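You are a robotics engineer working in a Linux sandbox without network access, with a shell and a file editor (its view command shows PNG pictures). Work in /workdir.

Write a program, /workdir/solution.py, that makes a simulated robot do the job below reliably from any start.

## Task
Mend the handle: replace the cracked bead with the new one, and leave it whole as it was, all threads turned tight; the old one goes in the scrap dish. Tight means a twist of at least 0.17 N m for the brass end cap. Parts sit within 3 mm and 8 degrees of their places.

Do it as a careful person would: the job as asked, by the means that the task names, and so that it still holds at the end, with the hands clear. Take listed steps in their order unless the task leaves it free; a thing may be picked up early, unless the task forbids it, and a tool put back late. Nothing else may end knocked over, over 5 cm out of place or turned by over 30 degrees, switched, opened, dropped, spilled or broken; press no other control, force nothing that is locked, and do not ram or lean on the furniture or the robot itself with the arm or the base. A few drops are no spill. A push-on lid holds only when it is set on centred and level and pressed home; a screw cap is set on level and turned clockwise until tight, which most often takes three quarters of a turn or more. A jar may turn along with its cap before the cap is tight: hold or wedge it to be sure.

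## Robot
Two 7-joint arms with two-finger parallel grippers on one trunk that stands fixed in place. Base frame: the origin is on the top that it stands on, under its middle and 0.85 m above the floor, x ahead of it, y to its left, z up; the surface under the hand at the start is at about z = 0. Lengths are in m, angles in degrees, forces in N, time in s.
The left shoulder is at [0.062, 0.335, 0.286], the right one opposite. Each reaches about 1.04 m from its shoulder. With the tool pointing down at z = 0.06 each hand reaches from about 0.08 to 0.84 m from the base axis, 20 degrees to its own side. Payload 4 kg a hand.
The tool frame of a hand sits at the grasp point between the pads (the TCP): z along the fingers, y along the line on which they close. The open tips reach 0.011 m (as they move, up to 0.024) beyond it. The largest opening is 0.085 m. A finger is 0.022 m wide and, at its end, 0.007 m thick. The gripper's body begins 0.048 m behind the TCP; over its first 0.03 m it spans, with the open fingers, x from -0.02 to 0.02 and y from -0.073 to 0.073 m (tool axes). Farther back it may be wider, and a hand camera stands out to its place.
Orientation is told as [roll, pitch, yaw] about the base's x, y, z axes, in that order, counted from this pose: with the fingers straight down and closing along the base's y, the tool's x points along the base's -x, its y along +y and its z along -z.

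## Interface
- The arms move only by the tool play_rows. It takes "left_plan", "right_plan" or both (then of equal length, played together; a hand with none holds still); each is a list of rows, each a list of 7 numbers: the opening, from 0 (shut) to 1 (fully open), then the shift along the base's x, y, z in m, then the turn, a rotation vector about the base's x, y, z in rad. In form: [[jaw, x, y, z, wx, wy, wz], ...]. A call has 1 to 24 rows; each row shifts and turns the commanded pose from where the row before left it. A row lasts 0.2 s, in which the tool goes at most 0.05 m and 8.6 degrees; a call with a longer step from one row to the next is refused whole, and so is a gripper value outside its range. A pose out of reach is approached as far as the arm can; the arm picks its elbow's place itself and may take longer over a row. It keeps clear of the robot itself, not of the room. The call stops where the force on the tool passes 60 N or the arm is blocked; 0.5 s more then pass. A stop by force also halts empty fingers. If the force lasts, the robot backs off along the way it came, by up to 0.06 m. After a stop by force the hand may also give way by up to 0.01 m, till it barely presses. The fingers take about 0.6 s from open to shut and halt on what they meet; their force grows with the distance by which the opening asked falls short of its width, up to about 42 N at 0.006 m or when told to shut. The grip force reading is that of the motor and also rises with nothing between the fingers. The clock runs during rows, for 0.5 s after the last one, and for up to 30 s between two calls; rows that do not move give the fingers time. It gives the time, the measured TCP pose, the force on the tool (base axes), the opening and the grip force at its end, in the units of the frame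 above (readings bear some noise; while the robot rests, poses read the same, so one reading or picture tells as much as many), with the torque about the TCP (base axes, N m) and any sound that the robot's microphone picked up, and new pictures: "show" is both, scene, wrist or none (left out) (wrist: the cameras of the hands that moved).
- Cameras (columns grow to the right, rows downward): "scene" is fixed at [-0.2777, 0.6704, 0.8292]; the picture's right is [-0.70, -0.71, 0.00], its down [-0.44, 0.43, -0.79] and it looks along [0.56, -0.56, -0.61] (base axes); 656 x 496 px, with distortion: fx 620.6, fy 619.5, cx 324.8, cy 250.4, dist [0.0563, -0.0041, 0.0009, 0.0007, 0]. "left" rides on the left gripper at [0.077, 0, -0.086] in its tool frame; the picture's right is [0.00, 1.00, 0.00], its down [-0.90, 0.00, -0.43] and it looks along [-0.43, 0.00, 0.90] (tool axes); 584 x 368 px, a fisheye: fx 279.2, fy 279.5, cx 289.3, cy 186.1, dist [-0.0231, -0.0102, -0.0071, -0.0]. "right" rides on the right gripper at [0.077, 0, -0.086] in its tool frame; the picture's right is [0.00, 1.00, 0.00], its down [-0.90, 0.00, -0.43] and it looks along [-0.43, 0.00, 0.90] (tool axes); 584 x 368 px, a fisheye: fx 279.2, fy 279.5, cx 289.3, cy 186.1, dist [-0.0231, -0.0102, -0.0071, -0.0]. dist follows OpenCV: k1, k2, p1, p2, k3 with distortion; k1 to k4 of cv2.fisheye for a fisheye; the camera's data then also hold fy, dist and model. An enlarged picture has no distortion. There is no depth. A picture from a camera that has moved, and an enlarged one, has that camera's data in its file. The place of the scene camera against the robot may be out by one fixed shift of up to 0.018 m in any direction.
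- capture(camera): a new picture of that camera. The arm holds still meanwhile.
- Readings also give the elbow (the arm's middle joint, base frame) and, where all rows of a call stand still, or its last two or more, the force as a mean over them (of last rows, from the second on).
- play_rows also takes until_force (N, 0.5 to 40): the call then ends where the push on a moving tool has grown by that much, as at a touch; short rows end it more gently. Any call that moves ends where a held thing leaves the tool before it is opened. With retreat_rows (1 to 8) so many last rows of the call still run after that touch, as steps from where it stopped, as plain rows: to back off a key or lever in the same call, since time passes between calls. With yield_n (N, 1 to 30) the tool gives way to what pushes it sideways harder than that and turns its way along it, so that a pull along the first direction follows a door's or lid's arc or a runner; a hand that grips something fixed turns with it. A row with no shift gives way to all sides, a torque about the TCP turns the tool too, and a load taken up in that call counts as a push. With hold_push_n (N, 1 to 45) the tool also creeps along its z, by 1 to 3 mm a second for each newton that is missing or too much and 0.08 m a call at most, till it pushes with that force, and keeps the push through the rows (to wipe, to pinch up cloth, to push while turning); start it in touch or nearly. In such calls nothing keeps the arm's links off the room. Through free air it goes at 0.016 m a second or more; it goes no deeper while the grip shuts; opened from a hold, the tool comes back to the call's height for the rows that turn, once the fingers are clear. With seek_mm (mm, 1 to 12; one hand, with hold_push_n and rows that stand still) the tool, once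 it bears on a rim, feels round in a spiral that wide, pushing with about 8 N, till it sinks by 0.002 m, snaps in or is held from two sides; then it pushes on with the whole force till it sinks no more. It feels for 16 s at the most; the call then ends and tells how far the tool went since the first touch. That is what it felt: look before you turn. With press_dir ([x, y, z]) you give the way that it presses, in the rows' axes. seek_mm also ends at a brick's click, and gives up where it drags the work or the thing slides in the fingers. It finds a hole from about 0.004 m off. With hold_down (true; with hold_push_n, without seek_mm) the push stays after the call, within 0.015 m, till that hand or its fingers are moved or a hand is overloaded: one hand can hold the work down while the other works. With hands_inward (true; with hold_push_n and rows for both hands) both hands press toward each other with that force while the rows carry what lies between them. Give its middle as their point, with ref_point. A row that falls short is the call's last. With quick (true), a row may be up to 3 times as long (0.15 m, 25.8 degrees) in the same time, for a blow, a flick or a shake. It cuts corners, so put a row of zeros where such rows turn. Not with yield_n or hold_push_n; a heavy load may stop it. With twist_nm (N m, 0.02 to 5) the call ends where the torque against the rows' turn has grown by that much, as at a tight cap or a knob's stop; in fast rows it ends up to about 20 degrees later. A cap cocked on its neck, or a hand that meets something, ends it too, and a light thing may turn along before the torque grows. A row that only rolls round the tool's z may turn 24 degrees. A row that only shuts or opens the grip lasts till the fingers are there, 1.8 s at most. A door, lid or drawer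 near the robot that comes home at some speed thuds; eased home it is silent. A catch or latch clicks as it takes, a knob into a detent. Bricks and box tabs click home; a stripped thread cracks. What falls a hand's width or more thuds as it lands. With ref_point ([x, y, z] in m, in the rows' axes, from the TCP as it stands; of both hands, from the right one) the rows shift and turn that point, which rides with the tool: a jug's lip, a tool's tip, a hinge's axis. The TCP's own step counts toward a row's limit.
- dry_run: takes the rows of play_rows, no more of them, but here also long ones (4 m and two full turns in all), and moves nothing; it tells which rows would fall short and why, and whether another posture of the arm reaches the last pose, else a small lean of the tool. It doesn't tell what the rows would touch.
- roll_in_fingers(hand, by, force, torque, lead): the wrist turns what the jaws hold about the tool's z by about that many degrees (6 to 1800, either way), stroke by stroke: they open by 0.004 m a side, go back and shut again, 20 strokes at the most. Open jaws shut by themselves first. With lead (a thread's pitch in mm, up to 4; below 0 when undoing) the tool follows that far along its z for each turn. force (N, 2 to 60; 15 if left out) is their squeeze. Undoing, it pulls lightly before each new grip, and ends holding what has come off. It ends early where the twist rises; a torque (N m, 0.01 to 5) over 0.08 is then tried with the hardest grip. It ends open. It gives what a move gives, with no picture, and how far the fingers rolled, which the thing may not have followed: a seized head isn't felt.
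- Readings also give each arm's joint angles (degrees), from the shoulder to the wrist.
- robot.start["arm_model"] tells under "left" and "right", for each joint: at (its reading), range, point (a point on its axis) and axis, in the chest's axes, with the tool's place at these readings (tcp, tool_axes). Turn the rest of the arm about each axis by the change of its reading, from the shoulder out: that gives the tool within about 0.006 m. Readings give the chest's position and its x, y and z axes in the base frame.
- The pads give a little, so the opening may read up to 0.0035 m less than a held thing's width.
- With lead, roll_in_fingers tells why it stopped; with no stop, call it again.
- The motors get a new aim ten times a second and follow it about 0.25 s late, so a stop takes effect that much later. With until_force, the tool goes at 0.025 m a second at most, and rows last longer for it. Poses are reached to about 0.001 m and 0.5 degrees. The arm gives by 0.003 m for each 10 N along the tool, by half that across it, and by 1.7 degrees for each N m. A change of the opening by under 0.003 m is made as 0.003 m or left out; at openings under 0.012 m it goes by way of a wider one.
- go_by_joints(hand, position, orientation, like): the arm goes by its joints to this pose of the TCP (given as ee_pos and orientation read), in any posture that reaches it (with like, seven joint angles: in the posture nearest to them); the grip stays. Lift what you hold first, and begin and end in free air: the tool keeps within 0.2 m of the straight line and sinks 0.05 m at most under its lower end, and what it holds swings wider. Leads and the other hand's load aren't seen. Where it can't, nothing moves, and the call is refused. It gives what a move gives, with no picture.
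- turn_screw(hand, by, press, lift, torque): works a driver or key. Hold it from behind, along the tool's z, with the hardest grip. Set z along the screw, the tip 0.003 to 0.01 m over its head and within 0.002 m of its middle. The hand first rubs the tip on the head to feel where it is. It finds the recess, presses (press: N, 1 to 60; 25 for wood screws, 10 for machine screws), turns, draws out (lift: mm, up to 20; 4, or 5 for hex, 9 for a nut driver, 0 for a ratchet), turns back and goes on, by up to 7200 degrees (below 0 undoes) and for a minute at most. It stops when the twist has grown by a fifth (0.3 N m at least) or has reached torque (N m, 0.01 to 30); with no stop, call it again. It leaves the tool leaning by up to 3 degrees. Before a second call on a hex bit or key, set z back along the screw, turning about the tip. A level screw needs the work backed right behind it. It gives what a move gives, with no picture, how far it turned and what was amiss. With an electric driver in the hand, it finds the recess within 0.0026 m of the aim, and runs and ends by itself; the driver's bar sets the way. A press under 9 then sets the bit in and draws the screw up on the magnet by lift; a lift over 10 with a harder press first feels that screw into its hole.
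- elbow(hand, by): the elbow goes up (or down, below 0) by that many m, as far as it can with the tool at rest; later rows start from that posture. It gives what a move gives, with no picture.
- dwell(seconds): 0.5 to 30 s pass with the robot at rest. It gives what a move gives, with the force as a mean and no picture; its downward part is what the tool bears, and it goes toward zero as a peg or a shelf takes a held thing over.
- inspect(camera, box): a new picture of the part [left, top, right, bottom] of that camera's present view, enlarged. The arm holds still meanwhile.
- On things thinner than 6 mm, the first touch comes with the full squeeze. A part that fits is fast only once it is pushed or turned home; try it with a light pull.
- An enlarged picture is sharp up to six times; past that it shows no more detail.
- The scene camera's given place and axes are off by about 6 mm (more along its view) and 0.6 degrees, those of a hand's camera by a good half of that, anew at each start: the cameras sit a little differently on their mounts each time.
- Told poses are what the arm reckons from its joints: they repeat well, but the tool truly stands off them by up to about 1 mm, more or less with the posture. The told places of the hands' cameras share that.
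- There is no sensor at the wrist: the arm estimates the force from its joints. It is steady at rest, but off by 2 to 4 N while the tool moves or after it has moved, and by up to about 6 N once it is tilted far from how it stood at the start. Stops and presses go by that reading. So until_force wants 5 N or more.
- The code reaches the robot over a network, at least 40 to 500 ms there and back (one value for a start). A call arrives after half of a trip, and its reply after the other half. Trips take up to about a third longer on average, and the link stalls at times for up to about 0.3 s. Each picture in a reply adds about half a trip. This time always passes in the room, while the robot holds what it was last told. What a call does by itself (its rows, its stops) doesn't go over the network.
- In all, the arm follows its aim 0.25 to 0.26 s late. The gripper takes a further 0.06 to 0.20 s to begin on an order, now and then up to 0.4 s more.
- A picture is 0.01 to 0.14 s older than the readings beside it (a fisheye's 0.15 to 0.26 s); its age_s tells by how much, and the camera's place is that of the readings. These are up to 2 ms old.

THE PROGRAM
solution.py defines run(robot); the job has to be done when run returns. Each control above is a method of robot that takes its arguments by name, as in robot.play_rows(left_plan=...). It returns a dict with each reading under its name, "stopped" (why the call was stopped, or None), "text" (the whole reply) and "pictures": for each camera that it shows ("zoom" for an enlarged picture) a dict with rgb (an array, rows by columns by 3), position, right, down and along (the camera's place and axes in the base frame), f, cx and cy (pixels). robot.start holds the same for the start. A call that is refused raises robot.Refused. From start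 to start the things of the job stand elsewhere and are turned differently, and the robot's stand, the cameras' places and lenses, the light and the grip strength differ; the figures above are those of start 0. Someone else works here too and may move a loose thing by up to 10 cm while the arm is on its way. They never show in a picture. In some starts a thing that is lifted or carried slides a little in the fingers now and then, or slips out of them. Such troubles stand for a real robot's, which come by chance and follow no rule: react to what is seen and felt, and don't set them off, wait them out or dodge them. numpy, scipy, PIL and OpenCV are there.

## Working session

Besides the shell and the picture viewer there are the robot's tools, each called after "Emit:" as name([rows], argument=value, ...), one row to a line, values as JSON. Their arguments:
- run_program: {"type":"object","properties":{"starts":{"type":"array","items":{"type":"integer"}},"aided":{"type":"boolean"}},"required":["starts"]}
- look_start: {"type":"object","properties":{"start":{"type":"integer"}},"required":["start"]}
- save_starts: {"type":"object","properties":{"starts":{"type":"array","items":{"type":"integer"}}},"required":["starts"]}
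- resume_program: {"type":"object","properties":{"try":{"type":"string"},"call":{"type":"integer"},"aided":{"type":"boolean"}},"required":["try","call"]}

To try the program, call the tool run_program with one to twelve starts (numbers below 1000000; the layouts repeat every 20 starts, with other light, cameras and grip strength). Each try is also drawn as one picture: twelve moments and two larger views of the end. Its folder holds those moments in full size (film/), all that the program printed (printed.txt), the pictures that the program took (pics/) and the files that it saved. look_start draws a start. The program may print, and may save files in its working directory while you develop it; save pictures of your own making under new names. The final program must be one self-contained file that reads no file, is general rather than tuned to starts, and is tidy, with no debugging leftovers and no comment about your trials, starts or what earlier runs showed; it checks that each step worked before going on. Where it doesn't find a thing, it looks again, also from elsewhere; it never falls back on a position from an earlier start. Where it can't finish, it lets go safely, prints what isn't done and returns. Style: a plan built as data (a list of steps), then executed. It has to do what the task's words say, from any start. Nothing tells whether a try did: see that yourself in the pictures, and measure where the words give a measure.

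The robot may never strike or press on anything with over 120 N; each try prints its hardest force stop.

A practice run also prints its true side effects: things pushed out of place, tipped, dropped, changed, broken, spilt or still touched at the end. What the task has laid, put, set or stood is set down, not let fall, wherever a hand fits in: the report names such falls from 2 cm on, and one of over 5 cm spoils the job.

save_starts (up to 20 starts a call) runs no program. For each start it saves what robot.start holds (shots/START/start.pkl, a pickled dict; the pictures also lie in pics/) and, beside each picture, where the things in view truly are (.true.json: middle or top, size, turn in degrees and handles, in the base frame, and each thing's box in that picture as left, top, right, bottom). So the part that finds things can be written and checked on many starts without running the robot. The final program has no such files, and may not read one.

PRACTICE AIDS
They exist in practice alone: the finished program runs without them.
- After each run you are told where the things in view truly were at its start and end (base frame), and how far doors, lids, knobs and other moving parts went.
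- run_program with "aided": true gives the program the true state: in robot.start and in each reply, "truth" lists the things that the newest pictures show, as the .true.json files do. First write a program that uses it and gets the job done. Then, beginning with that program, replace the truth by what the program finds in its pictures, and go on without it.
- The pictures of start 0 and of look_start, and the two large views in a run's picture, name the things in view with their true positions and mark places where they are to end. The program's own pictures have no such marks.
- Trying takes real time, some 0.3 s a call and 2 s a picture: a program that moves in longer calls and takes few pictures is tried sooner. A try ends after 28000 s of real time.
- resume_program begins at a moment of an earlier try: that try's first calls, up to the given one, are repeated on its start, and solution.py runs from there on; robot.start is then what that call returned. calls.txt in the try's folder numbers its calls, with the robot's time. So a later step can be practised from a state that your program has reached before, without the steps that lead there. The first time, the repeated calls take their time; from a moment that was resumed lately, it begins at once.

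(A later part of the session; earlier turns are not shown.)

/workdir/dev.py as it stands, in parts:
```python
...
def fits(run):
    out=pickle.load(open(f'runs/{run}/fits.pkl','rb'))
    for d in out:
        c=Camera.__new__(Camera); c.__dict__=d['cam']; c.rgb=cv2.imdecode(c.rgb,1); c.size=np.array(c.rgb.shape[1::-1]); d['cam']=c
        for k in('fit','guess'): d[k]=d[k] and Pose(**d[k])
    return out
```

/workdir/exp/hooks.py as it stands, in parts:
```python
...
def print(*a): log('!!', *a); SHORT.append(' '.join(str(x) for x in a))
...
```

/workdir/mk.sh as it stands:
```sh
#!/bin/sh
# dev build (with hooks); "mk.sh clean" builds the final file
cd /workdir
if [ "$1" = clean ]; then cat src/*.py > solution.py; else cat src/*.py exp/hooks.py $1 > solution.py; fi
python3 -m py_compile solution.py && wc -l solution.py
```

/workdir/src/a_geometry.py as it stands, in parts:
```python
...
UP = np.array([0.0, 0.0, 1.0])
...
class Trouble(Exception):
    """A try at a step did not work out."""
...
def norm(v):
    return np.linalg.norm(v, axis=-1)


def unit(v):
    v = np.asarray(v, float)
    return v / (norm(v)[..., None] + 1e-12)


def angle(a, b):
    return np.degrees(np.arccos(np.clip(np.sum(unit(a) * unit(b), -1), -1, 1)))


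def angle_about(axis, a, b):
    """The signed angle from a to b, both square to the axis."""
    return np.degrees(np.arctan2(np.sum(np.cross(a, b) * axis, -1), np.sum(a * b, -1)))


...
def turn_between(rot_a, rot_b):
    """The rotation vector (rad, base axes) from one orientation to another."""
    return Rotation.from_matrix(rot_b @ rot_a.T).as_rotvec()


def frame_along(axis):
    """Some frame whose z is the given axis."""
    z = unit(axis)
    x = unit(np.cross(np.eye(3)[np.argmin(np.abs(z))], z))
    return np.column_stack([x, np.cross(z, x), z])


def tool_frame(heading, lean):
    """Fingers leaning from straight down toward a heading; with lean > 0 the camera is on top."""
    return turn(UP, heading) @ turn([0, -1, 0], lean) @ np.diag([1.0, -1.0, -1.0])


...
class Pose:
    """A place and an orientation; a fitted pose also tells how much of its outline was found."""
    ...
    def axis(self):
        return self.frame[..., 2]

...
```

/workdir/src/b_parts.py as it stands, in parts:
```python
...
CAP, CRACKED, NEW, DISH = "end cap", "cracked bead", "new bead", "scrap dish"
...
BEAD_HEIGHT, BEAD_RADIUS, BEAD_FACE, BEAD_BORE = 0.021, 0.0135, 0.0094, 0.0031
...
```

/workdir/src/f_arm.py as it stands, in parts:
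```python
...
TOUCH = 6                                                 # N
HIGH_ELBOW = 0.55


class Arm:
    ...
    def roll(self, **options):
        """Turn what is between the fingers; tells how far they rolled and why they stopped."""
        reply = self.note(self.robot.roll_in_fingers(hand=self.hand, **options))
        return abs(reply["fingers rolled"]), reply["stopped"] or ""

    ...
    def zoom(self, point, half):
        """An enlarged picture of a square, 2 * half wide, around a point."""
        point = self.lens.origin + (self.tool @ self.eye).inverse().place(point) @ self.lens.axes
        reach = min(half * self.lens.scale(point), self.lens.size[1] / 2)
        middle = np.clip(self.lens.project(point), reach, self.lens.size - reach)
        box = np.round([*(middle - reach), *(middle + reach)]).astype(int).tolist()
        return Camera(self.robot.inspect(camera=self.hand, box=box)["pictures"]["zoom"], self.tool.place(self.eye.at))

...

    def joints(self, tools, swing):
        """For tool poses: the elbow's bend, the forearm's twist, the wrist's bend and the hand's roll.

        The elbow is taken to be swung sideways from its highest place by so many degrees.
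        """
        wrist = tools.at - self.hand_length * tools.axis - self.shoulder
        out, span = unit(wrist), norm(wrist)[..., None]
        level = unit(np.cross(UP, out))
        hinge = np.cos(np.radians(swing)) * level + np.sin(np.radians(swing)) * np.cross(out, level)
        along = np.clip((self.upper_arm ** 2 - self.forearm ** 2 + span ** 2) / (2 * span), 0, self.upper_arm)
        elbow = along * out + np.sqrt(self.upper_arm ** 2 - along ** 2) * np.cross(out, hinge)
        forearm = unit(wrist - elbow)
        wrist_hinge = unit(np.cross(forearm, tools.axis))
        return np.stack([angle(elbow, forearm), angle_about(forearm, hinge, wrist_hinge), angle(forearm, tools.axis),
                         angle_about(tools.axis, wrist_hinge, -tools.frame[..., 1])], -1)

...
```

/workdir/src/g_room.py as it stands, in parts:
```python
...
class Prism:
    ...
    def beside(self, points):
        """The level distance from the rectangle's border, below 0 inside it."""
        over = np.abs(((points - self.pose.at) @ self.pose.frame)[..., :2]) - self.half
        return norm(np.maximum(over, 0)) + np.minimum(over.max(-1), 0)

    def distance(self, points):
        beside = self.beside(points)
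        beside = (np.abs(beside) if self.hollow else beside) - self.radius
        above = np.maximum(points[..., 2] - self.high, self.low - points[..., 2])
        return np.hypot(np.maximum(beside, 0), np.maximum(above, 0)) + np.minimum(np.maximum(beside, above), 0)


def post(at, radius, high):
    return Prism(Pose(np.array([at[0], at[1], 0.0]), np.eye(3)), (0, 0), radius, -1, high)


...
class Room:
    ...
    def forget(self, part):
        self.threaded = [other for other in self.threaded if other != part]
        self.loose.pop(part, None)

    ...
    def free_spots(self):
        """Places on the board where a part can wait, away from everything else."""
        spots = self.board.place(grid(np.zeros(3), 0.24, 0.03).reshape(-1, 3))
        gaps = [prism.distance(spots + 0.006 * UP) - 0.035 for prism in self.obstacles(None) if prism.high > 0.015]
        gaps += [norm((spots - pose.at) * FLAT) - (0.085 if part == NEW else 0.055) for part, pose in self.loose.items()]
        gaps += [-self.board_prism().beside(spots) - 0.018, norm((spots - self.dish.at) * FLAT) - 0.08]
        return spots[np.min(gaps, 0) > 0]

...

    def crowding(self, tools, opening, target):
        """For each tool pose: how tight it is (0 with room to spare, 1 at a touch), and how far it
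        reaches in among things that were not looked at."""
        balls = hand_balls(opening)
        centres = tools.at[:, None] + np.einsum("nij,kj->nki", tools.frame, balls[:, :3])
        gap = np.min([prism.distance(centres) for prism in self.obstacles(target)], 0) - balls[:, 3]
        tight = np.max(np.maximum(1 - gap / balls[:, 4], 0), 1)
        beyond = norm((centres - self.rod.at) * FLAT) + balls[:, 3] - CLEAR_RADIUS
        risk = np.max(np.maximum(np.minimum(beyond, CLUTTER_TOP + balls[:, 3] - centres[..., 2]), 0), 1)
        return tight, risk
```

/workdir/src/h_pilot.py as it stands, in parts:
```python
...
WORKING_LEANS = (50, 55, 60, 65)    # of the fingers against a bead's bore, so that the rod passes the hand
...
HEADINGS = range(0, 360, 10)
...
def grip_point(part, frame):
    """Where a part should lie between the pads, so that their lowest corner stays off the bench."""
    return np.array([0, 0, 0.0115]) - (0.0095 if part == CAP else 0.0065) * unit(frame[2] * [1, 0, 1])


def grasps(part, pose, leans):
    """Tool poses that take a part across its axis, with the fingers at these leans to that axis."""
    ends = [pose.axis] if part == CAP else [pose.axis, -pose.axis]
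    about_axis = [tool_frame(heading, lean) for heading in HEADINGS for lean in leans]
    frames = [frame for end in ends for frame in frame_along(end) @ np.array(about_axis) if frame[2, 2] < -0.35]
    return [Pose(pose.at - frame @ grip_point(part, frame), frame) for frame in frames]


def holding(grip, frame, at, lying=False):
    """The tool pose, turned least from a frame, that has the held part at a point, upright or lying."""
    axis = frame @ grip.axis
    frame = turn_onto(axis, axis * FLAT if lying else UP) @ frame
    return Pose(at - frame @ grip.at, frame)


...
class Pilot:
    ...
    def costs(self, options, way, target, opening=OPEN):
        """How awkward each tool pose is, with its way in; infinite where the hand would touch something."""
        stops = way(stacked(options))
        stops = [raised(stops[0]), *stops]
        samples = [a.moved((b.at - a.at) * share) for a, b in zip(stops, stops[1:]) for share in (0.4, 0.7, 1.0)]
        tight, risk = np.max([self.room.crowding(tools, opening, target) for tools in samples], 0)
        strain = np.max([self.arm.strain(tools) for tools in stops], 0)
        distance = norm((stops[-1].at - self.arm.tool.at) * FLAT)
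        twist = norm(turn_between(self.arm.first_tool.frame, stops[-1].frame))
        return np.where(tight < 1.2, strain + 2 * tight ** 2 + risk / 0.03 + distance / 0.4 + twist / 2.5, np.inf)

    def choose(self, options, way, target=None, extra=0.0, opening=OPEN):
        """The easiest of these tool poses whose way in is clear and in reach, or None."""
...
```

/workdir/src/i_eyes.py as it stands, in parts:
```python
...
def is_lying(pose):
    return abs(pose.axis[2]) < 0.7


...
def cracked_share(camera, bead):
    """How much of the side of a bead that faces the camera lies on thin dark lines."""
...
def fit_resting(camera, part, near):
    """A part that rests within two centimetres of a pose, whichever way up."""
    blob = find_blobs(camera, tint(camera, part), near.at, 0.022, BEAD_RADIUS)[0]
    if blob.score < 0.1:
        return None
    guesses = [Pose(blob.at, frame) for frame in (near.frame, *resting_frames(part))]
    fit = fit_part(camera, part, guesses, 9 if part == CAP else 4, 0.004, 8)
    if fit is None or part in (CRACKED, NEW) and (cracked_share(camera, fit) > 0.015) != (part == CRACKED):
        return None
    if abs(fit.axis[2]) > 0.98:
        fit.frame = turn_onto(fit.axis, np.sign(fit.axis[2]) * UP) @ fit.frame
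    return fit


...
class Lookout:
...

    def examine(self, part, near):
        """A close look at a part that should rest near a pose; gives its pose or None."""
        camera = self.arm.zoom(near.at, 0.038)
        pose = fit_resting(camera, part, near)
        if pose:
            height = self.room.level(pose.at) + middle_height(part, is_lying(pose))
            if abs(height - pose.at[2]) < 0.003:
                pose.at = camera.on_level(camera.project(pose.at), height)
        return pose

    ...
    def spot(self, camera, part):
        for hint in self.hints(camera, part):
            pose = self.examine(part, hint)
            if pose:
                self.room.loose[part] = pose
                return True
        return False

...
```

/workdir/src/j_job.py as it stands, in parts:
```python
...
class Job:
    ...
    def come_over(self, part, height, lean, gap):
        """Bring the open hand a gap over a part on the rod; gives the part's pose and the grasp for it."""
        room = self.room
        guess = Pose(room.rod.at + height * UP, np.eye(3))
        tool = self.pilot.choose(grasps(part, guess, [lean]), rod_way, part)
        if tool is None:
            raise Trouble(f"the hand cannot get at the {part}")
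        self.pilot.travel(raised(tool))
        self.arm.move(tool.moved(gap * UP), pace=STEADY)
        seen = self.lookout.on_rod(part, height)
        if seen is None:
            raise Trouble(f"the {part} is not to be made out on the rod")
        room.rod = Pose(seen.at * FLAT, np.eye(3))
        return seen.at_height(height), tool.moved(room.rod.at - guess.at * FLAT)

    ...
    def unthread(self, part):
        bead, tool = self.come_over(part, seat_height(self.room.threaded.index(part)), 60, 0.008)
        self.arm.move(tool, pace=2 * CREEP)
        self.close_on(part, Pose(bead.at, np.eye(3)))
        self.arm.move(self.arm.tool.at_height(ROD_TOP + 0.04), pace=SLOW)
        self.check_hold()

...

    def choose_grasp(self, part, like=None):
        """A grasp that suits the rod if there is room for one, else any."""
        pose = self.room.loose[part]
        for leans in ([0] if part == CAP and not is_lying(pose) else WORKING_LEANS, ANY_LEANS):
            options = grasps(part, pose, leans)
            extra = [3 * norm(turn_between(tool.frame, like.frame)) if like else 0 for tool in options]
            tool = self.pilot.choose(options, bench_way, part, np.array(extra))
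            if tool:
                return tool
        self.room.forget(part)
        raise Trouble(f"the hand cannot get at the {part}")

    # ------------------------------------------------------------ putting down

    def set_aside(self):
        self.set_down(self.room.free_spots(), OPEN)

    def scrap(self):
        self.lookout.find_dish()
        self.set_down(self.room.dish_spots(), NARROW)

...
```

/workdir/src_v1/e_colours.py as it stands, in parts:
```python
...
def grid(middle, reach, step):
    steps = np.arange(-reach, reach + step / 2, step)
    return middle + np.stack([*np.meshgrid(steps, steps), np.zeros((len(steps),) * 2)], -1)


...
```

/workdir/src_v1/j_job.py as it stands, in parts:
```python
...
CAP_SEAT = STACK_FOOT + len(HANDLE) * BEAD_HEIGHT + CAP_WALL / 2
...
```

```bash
    n=T['new bead']; room.loose[NEW]=Pose(np.array(n['centre'])-.0005*UP,np.eye(3) if n['tilt']!=90 else turn([0,1,0],90))
    return job
def show(tag,job,tool,target=None,op=OPEN):
    if tool is None: print(tag,None); return
    T=stacked([tool]); print('  ',tag,(tool.at*1e3).round(),hl(tool.frame),'q',job.arm.joints(tool,0).round(),'tight,risk',np.ravel(job.room.crowding(T,op,target)),job.pilot.costs([tool],bench_way,target,op))
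def take(job,part,pose,tool):
    job.arm.tool=tool; job.arm.set_jaws=lambda o:0; job.arm.opening=.026; job.close_on(part,pose)
def put(job,spots,op=OPEN,v=1):
    tool,ly=job.choose_placing(spots,op)
    if v: show('put %s %s'%(job.held,ly),job,tool,job.held,op)
    job.room.loose[job.held]=tool@job.grip; job.held=None; job.arm.tool=tool
E
cat > exp/t3.py <<'E'
exec(open('exp/fake.py').read())
for s in (2,7,12,19,18):
    job=mkjob(s); room=job.room; print('start',s, room.loose[NEW].at*1e3); t0=time.time()
    cap=Pose(room.rod.at+CAP_SEAT*UP,np.eye(3)); tool=job.pilot.choose(grasps(CAP,cap,[0]),rod_way,CAP); show('cap',job,tool,CAP)
    take(job,CAP,cap,tool); put(job,room.free_spots())
    for part in HANDLE[:1:-1]:
        bead=Pose(room.rod.at+seat_height(room.threaded.index(part))*UP,np.eye(3))
        tool=job.pilot.choose(grasps(part,bead,[60]),rod_way,part)
        if part in(CRACKED,HANDLE[-1]): show('rod',job,tool,part)
        take(job,part,bead,tool)
        put(job,room.free_spots()) if part!=CRACKED else put(job,room.dish_spots(),NARROW)
    for _ in range(3):
        tool=job.choose_grasp(NEW); show('new',job,tool,NEW); take(job,NEW,room.loose[NEW],tool)
        if job.grip_suits_rod(): break
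        put(job,room.free_spots())
    print('  time',round(time.time()-t0,1))
E
./mk.sh && python3 - < exp/t3.py
```

```text
1443 solution.py
start 2 [143.  201.   19.5]
   cap [208.   0. 244.] (h180 l0 cam+) q [105.  -0.  63. 114.] tight,risk [0. 0.] [0.62]
   put end cap False [ 148. -120.   35.] (h180 l0 cam+) q [103.   0.  36. 101.] tight,risk [0.48 0.  ] [0.95]
   rod [218.   2. 219.] (h-170 l60 cam+) q [ 92. -37.  95. 150.] tight,risk [0. 0.] [2.4]
   put purple bead False [127.  95.  32.] (h-150 l60 cam+) q [ 129.  -54.   55. -172.] tight,risk [0.13 0.  ] [2.75]
   put blue bead False [188. 122.  32.] (h-170 l60 cam+) q [109. -30.  69. 174.] tight,risk [0.13 0.  ] [2.96]
   put teal bead False [ 158. -178.   32.] (h-170 l60 cam+) q [ 72. -51.  82. 146.] tight,risk [1.04 0.  ] [3.47]
   put green bead False [298. 170.  32.] (h90 l60 cam+) q [  95.   25.   80. -169.] tight,risk [0.82 0.  ] [4.16]
   rod [218.   2. 135.] (h-170 l60 cam+) q [ 94. -37.  87. 156.] tight,risk [0. 0.] [2.52]
   put cracked bead False [ 250. -140.   36.] (h-150 l60 cam+) q [ 84. -57.  74. 151.] tight,risk [0.66 0.  ] [2.65]
   new [152. 199.  33.] (h170 l50 cam+) q [121. -17.  56. 177.] tight,risk [0. 0.] [2.03]
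  time 1.2
start 7 [ 99.  172.   19.5]
   cap [208.  50. 244.] (h180 l0 cam+) q [113.   0.  61. 117.] tight,risk [0. 0.] [0.61]
   put end cap False [148. -70.  35.] (h180 l0 cam+) q [113.  -0.  29. 102.] tight,risk [0.48 0.  ] [1.05]
   rod [218.  52. 219.] (h-170 l60 cam+) q [ 98. -33.  94. 155.] tight,risk [0. 0.] [2.44]
   put purple bead False [298. 220.  32.] (h90 l60 cam+) q [ 104.   28.   73. -172.] tight,risk [0.82 0.  ] [3.35]
   put blue bead False [ 158. -128.   32.] (h-170 l60 cam+) q [ 82. -49.  79. 153.] tight,risk [1.04 0.  ] [3.48]
   put teal bead False [218. 172.  32.] (h-170 l60 cam+) q [107. -23.  71. 174.] tight,risk [0.4 0. ] [4.33]
   put green bead False [229. 225.  32.] (h30 l60 cam+) q [140.  59.  45. 157.] tight,risk [0.91 0.  ] [5.66]
   rod [218.  52. 135.] (h-170 l60 cam+) q [100. -33.  85. 161.] tight,risk [0. 0.] [2.52]
   put cracked bead False [250. -90.  36.] (h-150 l60 cam+) q [ 92. -55.  73. 156.] tight,risk [0.66 0.  ] [2.74]
   new [108. 172.  33.] (h180 l50 cam+) q [ 129.  -30.   49. -179.] tight,risk [0.42 0.  ] [2.4]
  time 1.1
start 12 [80.  44.  13.5]
   cap [208.   0. 244.] (h180 l0 cam+) q [105.  -0.  63. 114.] tight,risk [0. 0.] [0.62]
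   put end cap False [ 148. -120.   35.] (h180 l0 cam+) q [103.   0.  36. 101.] tight,risk [0.48 0.  ] [0.95]
   rod [218.   2. 219.] (h-170 l60 cam+) q [ 92. -37.  95. 150.] tight,risk [0. 0.] [2.4]
   put purple bead False [128. 148.  32.] (h170 l60 cam+) q [113. -24.  67. 177.] tight,risk [0.13 0.  ] [1.73]
   put blue bead False [188. 148.  32.] (h170 l60 cam+) q [103. -19.  75. 174.] tight,risk [0.13 0.  ] [2.76]
   put teal bead False [ 158. -178.   32.] (h-170 l60 cam+) q [ 72. -51.  82. 146.] tight,risk [1.04 0.  ] [3.47]
   put green bead False [298. 170.  32.] (h90 l60 cam+) q [  95.   25.   80. -169.] tight,risk [0.82 0.  ] [4.17]
   rod [218.   2. 135.] (h-170 l60 cam+) q [ 94. -37.  87. 156.] tight,risk [0. 0.] [2.52]
   put cracked bead False [ 250. -140.   36.] (h-150 l60 cam+) q [ 84. -57.  74. 151.] tight,risk [0.66 0.  ] [2.65]
   new [85. 44. 30.] (h180 l25 cam+) q [129. -43.  33. 159.] tight,risk [0.57 0.  ] [2.32]
   put new bead True [273.  92.  39.] (h-160 l25 cam+) q [118. -29.  43. 154.] tight,risk [0. 0.] [1.1]
   new [273.  92.  39.] (h20 l30 cam-) q [115. -30.  48. -23.] tight,risk [0. 0.] [1.21]
  time 2.3
start 19 [71.  54.  13.5]
   cap [208.   0. 244.] (h180 l0 cam+) q [106.   0.  63. 114.] tight,risk [0. 0.] [0.59]
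   put end cap False [ 148. -120.   35.] (h180 l0 cam+) q [103.   0.  36. 101.] tight,risk [0.48 0.  ] [0.95]
   rod [218.   2. 219.] (h-170 l60 cam+) q [ 92. -37.  95. 150.] tight,risk [0. 0.] [2.39]
   put purple bead False [128. 148.  32.] (h170 l60 cam+) q [113. -24.  67. 177.] tight,risk [0.13 0.  ] [1.72]
   put blue bead False [188. 148.  32.] (h170 l60 cam+) q [103. -19.  75. 174.] tight,risk [0.13 0.  ] [2.72]
   put teal bead False [ 158. -178.   32.] (h-170 l60 cam+) q [ 72. -51.  82. 146.] tight,risk [1.04 0.  ] [3.47]
   put green bead False [298. 170.  32.] (h90 l60 cam+) q [  95.   25.   80. -169.] tight,risk [0.82 0.  ] [4.15]
   rod [218.   2. 135.] (h-170 l60 cam+) q [ 94. -37.  87. 157.] tight,risk [0. 0.] [2.51]
   put cracked bead False [ 250. -140.   36.] (h-150 l60 cam+) q [ 85. -57.  74. 151.] tight,risk [0.66 0.  ] [2.65]
   new [76. 57. 30.] (h-26 l27 cam-) q [140. -73.  28.  17.] tight,risk [0.91 0.  ] [5.36]
  time 1.4
start 18 [690.  427.   10.5]
   cap [650. 242. 244.] (h-140 l0 cam+) q [ 55.   0.  82. 131.] tight,risk [0. 0.] [1.46]
   put end cap False [560. 302.  35.] (h140 l0 cam+) q [  95.    0.   40. -144.] tight,risk [0.48 0.  ] [1.3]
   rod [650. 252. 219.] (h-90 l60 cam+) q [ 64. -56.  89. 124.] tight,risk [0. 0.] [2.27]
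   put purple bead False [797. 221.  32.] (h-70 l60 cam+) q [ 50. -69.  66. 121.] tight,risk [0.13 0.  ] [1.42]
   put blue bead False [824. 264.  32.] (h50 l60 cam+) q [  53.   74.   61. -121.] tight,risk [0.15 0.  ] [1.6]
   put teal bead False [821. 147.  32.] (h30 l60 cam+) q [  63.   86.   50. -127.] tight,risk [0. 0.] [1.78]
   put green bead False [821. 337.  32.] (h-30 l60 cam+) q [  83. -114.   42.  147.] tight,risk [0. 0.] [2.06]
   rod [650. 252. 135.] (h-90 l60 cam+) q [ 66. -56.  84. 131.] tight,risk [0. 0.] [2.5]
   put cracked bead False [513. 217.  36.] (h-90 l60 cam+) q [ 98. -63.  68. 160.] tight,risk [0.48 0.  ] [2.87]
   new [684. 420.  24.] (h50 l50 cam+) q [  99.   96.   43. -148.] tight,risk [0.19 0.  ] [2.27]
  time 1.6
```

```bash
cd /workdir && python3 - <<'E'
def sub(path,a,b,n=1):
    s=open(path).read(); assert s.count(a)>=1,(path,a); open(path,'w').write(s.replace(a,b,n))
s=open('src/f_arm.py').read()
s=s[:s.index('    def joints(self, tools, swing):')]+'''    def posture(self, tools, swing):
        """For tool poses: the wrist, the elbow and the elbow's axis, about the shoulder.

        The elbow is taken to be swung sideways from its highest place by so many degrees.
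        """
        wrist = tools.at - self.hand_length * tools.axis - self.shoulder
        out, span = unit(wrist), norm(wrist)[..., None]
        level = unit(np.cross(UP, out))
        hinge = np.cos(np.radians(swing)) * level + np.sin(np.radians(swing)) * np.cross(out, level)
        along = np.clip((self.upper_arm ** 2 - self.forearm ** 2 + span ** 2) / (2 * span), 0, self.upper_arm)
        return wrist, along * out + np.sqrt(self.upper_arm ** 2 - along ** 2) * np.cross(out, hinge), hinge

    def joints(self, tools, swing):
        """For tool poses: the elbow's bend, the forearm's twist, the wrist's bend and the hand's roll."""
        wrist, elbow, hinge = self.posture(tools, swing)
        forearm = unit(wrist - elbow)
        wrist_hinge = unit(np.cross(forearm, tools.axis))
        return np.stack([angle(elbow, forearm), angle_about(forearm, hinge, wrist_hinge), angle(forearm, tools.axis),
                         angle_about(tools.axis, wrist_hinge, -tools.frame[..., 1])], -1)

    def strain(self, tools):
        """Near 0 in the middle of the joints' ranges, and 1 or more where one of them ends."""
        costs = []
        for swing in SWINGS:
            share = (self.joints(tools, swing) - [80, 0, 65, 0]) / [58, 150, 46, 168]
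            costs.append(np.sum(0.15 * share ** 2 + share ** 12, -1) + (swing / 70) ** 2)
        return np.min(costs, 0)

    def forearm_points(self, tools):
        """For tool poses: points that the lower half of the forearm may pass through."""
        postures = [self.posture(tools, swing) for swing in SWINGS[::2]]
        return self.shoulder + np.stack([wrist + share * (elbow - wrist) for wrist, elbow, _ in postures
                                         for share in (0.15, 0.3, 0.45)], 1)


'''
s=s.replace('HIGH_ELBOW = 0.55\n','HIGH_ELBOW = 0.55\nSWINGS = range(-45, 46, 15)                               # of the elbow, from its highest place\n')
open('src/f_arm.py','w').write(s)
sub('src/h_pilot.py','''        strain = np.max([self.arm''','''        tight = np.maximum(tight, self.room.nearness_to_handle(self.arm.forearm_points(stops[-1])))
        strain = np.max([self.arm''')
sub('src/h_pilot.py','np.where(tight < 1.2, strain + 2 * tight ** 2','np.where(tight < 1.15, strain + 3 * tight ** 2')
sub('src/g_room.py','''    def crowding(''','''    def nearness_to_handle(self, forearms):
        """For each forearm, given as points: 0 if it is well clear of the handle, 1 at a touch."""
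        gap = post(self.rod.at, BEAD_RADIUS, CAP_SEAT + 0.03).distance(forearms).min(1) - 0.05
        return np.maximum(1 - gap / 0.05, 0)

    def crowding(''')
sub('src/g_room.py','grid(np.zeros(3), 0.24, 0.03)','grid(np.zeros(3), 0.207, 0.023)')
sub('src/g_room.py','(0.085 if part == NEW else 0.055)','(0.07 if part == NEW else 0.045)')
sub('src/g_room.py','beside(spots) - 0.018','beside(spots) - 0.016')
sub('src/j_job.py','index(part)), 60, 0.008','index(part)), 52, 0.008')
E
sed -i 's/bead,\[60\]/bead,[52]/' exp/t3.py; ./mk.sh && python3 - < exp/t3.py
```

```text
1460 solution.py
start 2 [143.  201.   19.5]
   cap [208.   0. 244.] (h180 l0 cam+) q [105.  -0.  63. 114.] tight,risk [0. 0.] [0.62]
   put end cap False [ 139. -115.   35.] (h180 l0 cam+) q [104.  -0.  35. 100.] tight,risk [0.48 0.  ] [1.19]
   rod [217.   2. 221.] (h-170 l52 cam+) q [ 94. -35.  90. 147.] tight,risk [0. 0.] [1.06]
   put purple bead False [171. 117.  33.] (h-170 l52 cam+) q [117. -33.  60. 173.] tight,risk [0. 0.] [1.16]
   put blue bead False [ 148. -182.   33.] (h-170 l52 cam+) q [ 77. -48.  74. 144.] tight,risk [0.34 0.  ] [1.45]
   put teal bead False [217. 136.  33.] (h170 l52 cam+) q [102. -18.  72. 172.] tight,risk [0. 0.] [2.]
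   put green bead False [300. 152.  33.] (h90 l52 cam+) q [  97.   24.   74. -168.] tight,risk [0.54 0.  ] [2.89]
   rod [217.   2. 137.] (h-170 l52 cam+) q [ 97. -35.  81. 154.] tight,risk [0. 0.] [1.14]
   put cracked bead False [ 249. -141.   37.] (h-150 l52 cam+) q [ 87. -54.  67. 147.] tight,risk [0.28 0.  ] [1.26]
   new [152. 201.  33.] (h180 l50 cam+) q [124. -21.  54. 178.] tight,risk [0. 0.] [1.79]
  time 1.9
start 7 [ 99.  172.   19.5]
   cap [208.  50. 244.] (h180 l0 cam+) q [113.   0.  61. 117.] tight,risk [0. 0.] [0.61]
   put end cap False [139. -65.  35.] (h180 l0 cam+) q [114.  -0.  29. 101.] tight,risk [0.48 0.  ] [1.26]
   rod [217.  52. 221.] (h-170 l52 cam+) q [100. -31.  89. 152.] tight,risk [0. 0.] [1.09]
   put purple bead False [171. 209.  33.] (h170 l52 cam+) q [118. -14.  60. 177.] tight,risk [0. 0.] [1.48]
   put blue bead False [ 148. -132.   33.] (h-170 l52 cam+) q [ 87. -48.  71. 150.] tight,risk [0.34 0.  ] [1.49]
   put teal bead False [194. 167.  33.] (h-170 l52 cam+) q [117. -26.  60. 175.] tight,risk [0. 0.] [1.72]
   put green bead False [280. 225.  33.] (h110 l52 cam+) q [ 105.   18.   70. -173.] tight,risk [0. 0.] [1.99]
   rod [217.  52. 137.] (h-170 l52 cam+) q [103. -32.  79. 158.] tight,risk [0. 0.] [1.2]
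   put cracked bead False [249. -91.  37.] (h-150 l52 cam+) q [ 95. -53.  66. 153.] tight,risk [0.28 0.  ] [1.33]
   new [108. 174.  33.] (h-170 l50 cam+) q [ 133.  -36.   46. -176.] tight,risk [0.11 0.  ] [2.12]
  time 1.9
start 12 [80.  44.  13.5]
   cap [208.   0. 244.] (h180 l0 cam+) q [105.  -0.  63. 114.] tight,risk [0. 0.] [0.62]
   put end cap False [ 139. -115.   35.] (h180 l0 cam+) q [104.  -0.  35. 100.] tight,risk [0.48 0.  ] [1.19]
   rod [217.   2. 221.] (h-170 l52 cam+) q [ 94. -35.  90. 147.] tight,risk [0. 0.] [1.06]
   put purple bead False [171. 117.  33.] (h-170 l52 cam+) q [117. -33.  60. 173.] tight,risk [0. 0.] [1.16]
   put blue bead False [125. 136.  33.] (h170 l52 cam+) q [117. -26.  60. 175.] tight,risk [0.19 0.  ] [1.38]
   put teal bead False [ 148. -182.   33.] (h-170 l52 cam+) q [ 77. -48.  74. 144.] tight,risk [0.34 0.  ] [1.45]
   put green bead False [171. 182.  33.] (h170 l52 cam+) q [115. -17.  62. 176.] tight,risk [0. 0.] [1.49]
   rod [217.   2. 137.] (h-170 l52 cam+) q [ 97. -35.  81. 154.] tight,risk [0. 0.] [1.17]
   put cracked bead False [ 249. -141.   37.] (h-150 l52 cam+) q [ 87. -54.  67. 147.] tight,risk [0.28 0.  ] [1.26]
   new [85. 44. 30.] (h180 l25 cam+) q [129. -43.  33. 159.] tight,risk [0.57 0.  ] [2.62]
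   put new bead True [213. 136.  39.] (h160 l25 cam+) q [122. -13.  44. 170.] tight,risk [0. 0.] [1.06]
   new [213. 136.  39.] (h-20 l30 cam-) q [118. -13.  50.  -9.] tight,risk [0. 0.] [1.22]
  time 3.8
start 19 [71.  54.  13.5]
   cap [208.   0. 244.] (h180 l0 cam+) q [106.   0.  63. 114.] tight,risk [0. 0.] [0.59]
   put end cap False [ 139. -115.   35.] (h180 l0 cam+) q [104.   0.  35. 100.] tight,risk [0.48 0.  ] [1.19]
   rod [217.   2. 221.] (h-170 l52 cam+) q [ 94. -35.  90. 147.] tight,risk [0. 0.] [1.05]
   put purple bead False [171. 117.  33.] (h-170 l52 cam+) q [117. -33.  60. 174.] tight,risk [0. 0.] [1.17]
   put blue bead False [125. 136.  33.] (h170 l52 cam+) q [118. -26.  60. 175.] tight,risk [0.19 0.  ] [1.38]
   put teal bead False [ 148. -182.   33.] (h-170 l52 cam+) q [ 77. -48.  74. 144.] tight,risk [0.34 0.  ] [1.45]
   put green bead False [171. 182.  33.] (h170 l52 cam+) q [115. -17.  62. 176.] tight,risk [0. 0.] [1.49]
   rod [217.   2. 137.] (h-170 l52 cam+) q [ 97. -35.  80. 154.] tight,risk [0. 0.] [1.17]
   put cracked bead False [ 249. -141.   37.] (h-150 l52 cam+) q [ 88. -54.  67. 147.] tight,risk [0.28 0.  ] [1.27]
   new [76. 57. 30.] (h-26 l27 cam-) q [140. -73.  28.  17.] tight,risk [0.91 0.  ] [6.11]
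  time 2.3
start 18 [690.  427.   10.5]
   cap [650. 242. 244.] (h-140 l0 cam+) q [ 55.   0.  82. 131.] tight,risk [0. 0.] [1.46]
   put end cap False [581. 334.  35.] (h140 l0 cam+) q [  90.    0.   43. -140.] tight,risk [0.48 0.  ] [1.49]
   rod [650. 251. 221.] (h-90 l52 cam+) q [ 65. -50.  85. 119.] tight,risk [0. 0.] [1.19]
   put purple bead False [512. 302.  33.] (h90 l52 cam+) q [  88.   45.   72. -152.] tight,risk [0. 0.] [1.37]
   put blue bead False [808. 182.  33.] (h-70 l52 cam+) q [ 48. -62.  61. 111.] tight,risk [0. 0.] [1.4]
   put teal bead False [808. 251.  33.] (h-70 l52 cam+) q [ 44. -59.  66. 111.] tight,risk [0. 0.] [1.48]
   put green bead False [782. 318.  33.] (h-50 l52 cam+) q [ 73. -77.  48. 125.] tight,risk [0.01 0.  ] [1.5]
   rod [650. 251. 137.] (h-90 l52 cam+) q [ 68. -51.  79. 127.] tight,risk [0. 0.] [1.29]
   put cracked bead False [507. 221.  37.] (h-110 l52 cam+) q [ 85. -44.  74. 151.] tight,risk [0.28 0.  ] [1.48]
   new [682. 424.  24.] (h20 l50 cam+) q [ 115.  157.   40. -175.] tight,risk [0. 0.] [3.03]
  time 2.5
```

```bash
cd /workdir && python3 - <<'E'
s=open('src/j_job.py').read()
a=s.index('    def choose_grasp('); b=s.index('    # ------------------------------------------------------------ putting down')
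s=s[:a]+'''    def choose_grasp(self, part, like=None):
        """A grasp that suits the rod if there is good room for one, else any; best one like a given one."""
        pose = self.room.loose[part]
        wanted = [0] if part == CAP and not is_lying(pose) else WORKING_LEANS
        options = [(tool, 3 * (lean not in wanted) + (3 * norm(turn_between(tool.frame, like.frame)) if like else 0))
                   for lean in ANY_LEANS for tool in grasps(part, pose, lean)]
        tools, extra = zip(*options)
        tool = self.pilot.choose(tools, bench_way, part, np.array(extra))
        if tool is None:
            self.room.forget(part)
            raise Trouble(f"the hand cannot get at the {part}")
        return tool

'''+s[b:]
s=s.replace('grasps(part, guess, [lean])','grasps(part, guess, lean)')
open('src/j_job.py','w').write(s)
s=open('src/h_pilot.py').read()
a=s.index('def grasps('); b=s.index('def holding(')
s=s[:a]+'''def grasps(part, pose, lean):
    """Tool poses that take a part across its axis, with the fingers at a given lean to that axis."""
    ends = [pose.axis] if part == CAP else [pose.axis, -pose.axis]
    about_axis = np.array([tool_frame(heading, lean) for heading in HEADINGS])
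    frames = [frame for end in ends for frame in frame_along(end) @ about_axis if frame[2, 2] < -0.35]
    return [Pose(pose.at - frame @ grip_point(part, frame), frame) for frame in frames]


'''+s[b:]
open('src/h_pilot.py','w').write(s)
E
sed -i 's/bead,\[52\]/bead,52/; s/cap,\[0\]/cap,0/' exp/t3.py; ./mk.sh && python3 - < exp/t3.py | grep -E "start|new"; python3 - <<'E'
from dev import *
for s in (2,4,7):
    print([(d['part'][:3],round(float(cracked_share(d['cam'],d['fit'])),3)) for d in fits(f'012_start{s}') if d['kind']=='part' and d['part'] in (NEW,CRACKED) and d['fit']])
E
grep -n "fingers rolled" -r exp/*.py | head -3
```

```text
1461 solution.py
start 2 [143.  201.   19.5]
   new [152. 201.  33.] (h180 l50 cam+) q [124. -21.  54. 178.] tight,risk [0. 0.] [1.79]
start 7 [ 99.  172.   19.5]
   new [108. 174.  33.] (h-170 l50 cam+) q [ 133.  -36.   46. -176.] tight,risk [0.11 0.  ] [2.12]
start 12 [80.  44.  13.5]
   new [85. 44. 30.] (h180 l25 cam+) q [129. -43.  33. 159.] tight,risk [0.57 0.  ] [2.62]
   put new bead True [213. 136.  39.] (h160 l25 cam+) q [122. -13.  44. 170.] tight,risk [0. 0.] [1.06]
   new [213. 136.  39.] (h-20 l30 cam-) q [118. -13.  50.  -9.] tight,risk [0. 0.] [1.22]
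start 19 [71.  54.  13.5]
   new [76. 57. 30.] (h-26 l27 cam-) q [140. -73.  28.  17.] tight,risk [0.91 0.  ] [6.11]
start 18 [690.  427.   10.5]
   new [682. 424.  24.] (h20 l50 cam+) q [ 115.  157.   40. -175.] tight,risk [0. 0.] [3.03]
[('new', 0.0), ('cra', 0.053), ('cra', 0.253), ('new', 0.0), ('new', 0.133)]
[('new', 0.0), ('cra', 0.034), ('cra', 0.155), ('new', 0.0), ('new', 0.021), ('new', 0.011), ('new', 0.032)]
[('new', 0.0), ('cra', 0.043), ('cra', 0.139), ('new', 0.0), ('new', 0.073)]
```

```bash
cd /workdir && python3 - <<'E'
def sub(path,a,b,n=1):
    s=open(path).read(); assert s.count(a)>=1,(path,a); open(path,'w').write(s.replace(a,b,n))
sub('src/i_eyes.py','''    if fit is None or part in (CRACKED, NEW) and (cracked_share(camera, fit) > 0.015) != (part == CRACKED):
        return None
    if abs(fit.axis[2]) > 0.98:''','''    if fit and abs(fit.axis[2]) > 0.98:''')
sub('src/i_eyes.py','''    def examine(self, part, near):
        """A close look at a part that should rest near a pose; gives its pose or None."""
        camera = self.arm.zoom(near.at, 0.038)
        pose = fit_resting(camera, part, near)
''','''    def examine(self, part, near, stranger=False):
        """A close look at a part that should rest near a pose; gives its pose or None.

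        A stranger of the two like-coloured beads is told by its cracks, or by having none.
        """
        camera = self.arm.zoom(near.at, 0.038)
        pose = fit_resting(camera, part, near)
        if pose and stranger and part in (CRACKED, NEW) and (cracked_share(camera, pose) > 0.012) != (part == CRACKED):
            return None
''')
sub('src/i_eyes.py','pose = self.examine(part, hint)','pose = self.examine(part, hint, stranger=True)')
E
cat > solution.py <<'E'
def run(robot):
    r=robot.roll_in_fingers(hand='left',by=-30,force=60,lead=-.8)
    print([k for k in r if not k.startswith(('left','right'))], r.get('fingers rolled'))
    r=robot.elbow(hand='left',by=.2); print(r['left_elbow'],r['stopped'],r['text'][-200:])
E
```

```text
(no output)
```

Emit:
resume_program(try="012_start7", call=15, aided=true)

```text
start 7: the program ran to its end; ended at 26 s after 2 calls; force stops 0; side effects: none; picture: runs/014_start7/film.png
truly, at the start (base frame, m): brown bead middle [0.208, 0.05, 0.081], turned -90.0 degrees; orange bead middle [0.208, 0.05, 0.102], turned -90.0 degrees; new bead middle [0.099, 0.172, 0.02], turned -71.0 degrees; green bead middle [0.208, 0.05, 0.144], turned -90.0 degrees; teal bead middle [0.208, 0.05, 0.165], turned -90.0 degrees; blue bead middle [0.208, 0.05, 0.186], turned -90.0 degrees; purple bead middle [0.208, 0.05, 0.207], turned -90.0 degrees; brass end cap middle [0.208, 0.05, 0.235], turned -90.0 degrees; cracked bead middle [0.208, 0.05, 0.123], turned -90.0 degrees; scrap dish top [0.238, -0.09, 0.013], turned -90.0 degrees; eyelet press lever middle [0.395, -0.43, 0.299], turned to -0.0 degrees (shut 0.0, open 50.0)
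truly, at the end (base frame, m): brown bead middle [0.208, 0.05, 0.081], turned -90.0 degrees; orange bead middle [0.208, 0.05, 0.102], turned -90.0 degrees; new bead middle [0.099, 0.172, 0.02], turned -71.0 degrees; green bead middle [0.208, 0.05, 0.144], turned -90.0 degrees; teal bead middle [0.208, 0.05, 0.165], turned -90.0 degrees; blue bead middle [0.208, 0.05, 0.186], turned -90.0 degrees; purple bead middle [0.208, 0.05, 0.207], turned -90.0 degrees; brass end cap middle [0.208, 0.05, 0.235], turned -60.0 degrees; cracked bead middle [0.208, 0.05, 0.123], turned -90.0 degrees; scrap dish top [0.238, -0.09, 0.013], turned -90.0 degrees; handle vice middle [0.212, 0.05, 0.119], turned -90.0 degrees; eyelet press lever middle [0.395, -0.43, 0.299], turned to -0.0 degrees (shut 0.0, open 50.0); mending board middle [0.208, 0.05, 0.005], turned -90.0 degrees; scrap dish middle [0.238, -0.09, 0.019], turned -90.0 degrees; eyelet press ram middle [0.42, -0.43, 0.109], slid to -0.0 (shut 0.0, open 0.022); work table second drawer middle [0.125, 0.195, -0.146], slid to 0.0 (shut 0.0, open 0.296)
truly, parts that move: eyelet press lever turns from 0 (shut) to 50 (open) degrees: -0 at the start, -0 to -0 on the way, -0 at the end; eyelet press ram slides from 0 (shut) to 22 (open) mm: -0 at the start, -0 to -0 on the way, -0 at the end; work table second drawer slides from 0 (shut) to 296 (open) mm: 0 at the start, 0 to 0 on the way, 0 at the end
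['stopped', 'text', 't', 'chest position', 'chest axes', 'fingers rolled', 'strokes', 'truth', 'pictures'] -30.0
[0.0861, 0.295, 0.704] None _joint angles: [22.5, -5.0, 20.3, 74.2, 1.8, 110.5, 134.3]
right_elbow: [0.03, -0.349, 0.7051]
chest position: [0.0001, -0.0001, 0.2858]
chest axes: [[1.0, 0.0, 0.0], [0.0, 1.0, 0.0], [0.0, 0.0, 1.0]]
```

```bash
cd /workdir && ./mk.sh && nproc
```

```text
1464 solution.py
2
```

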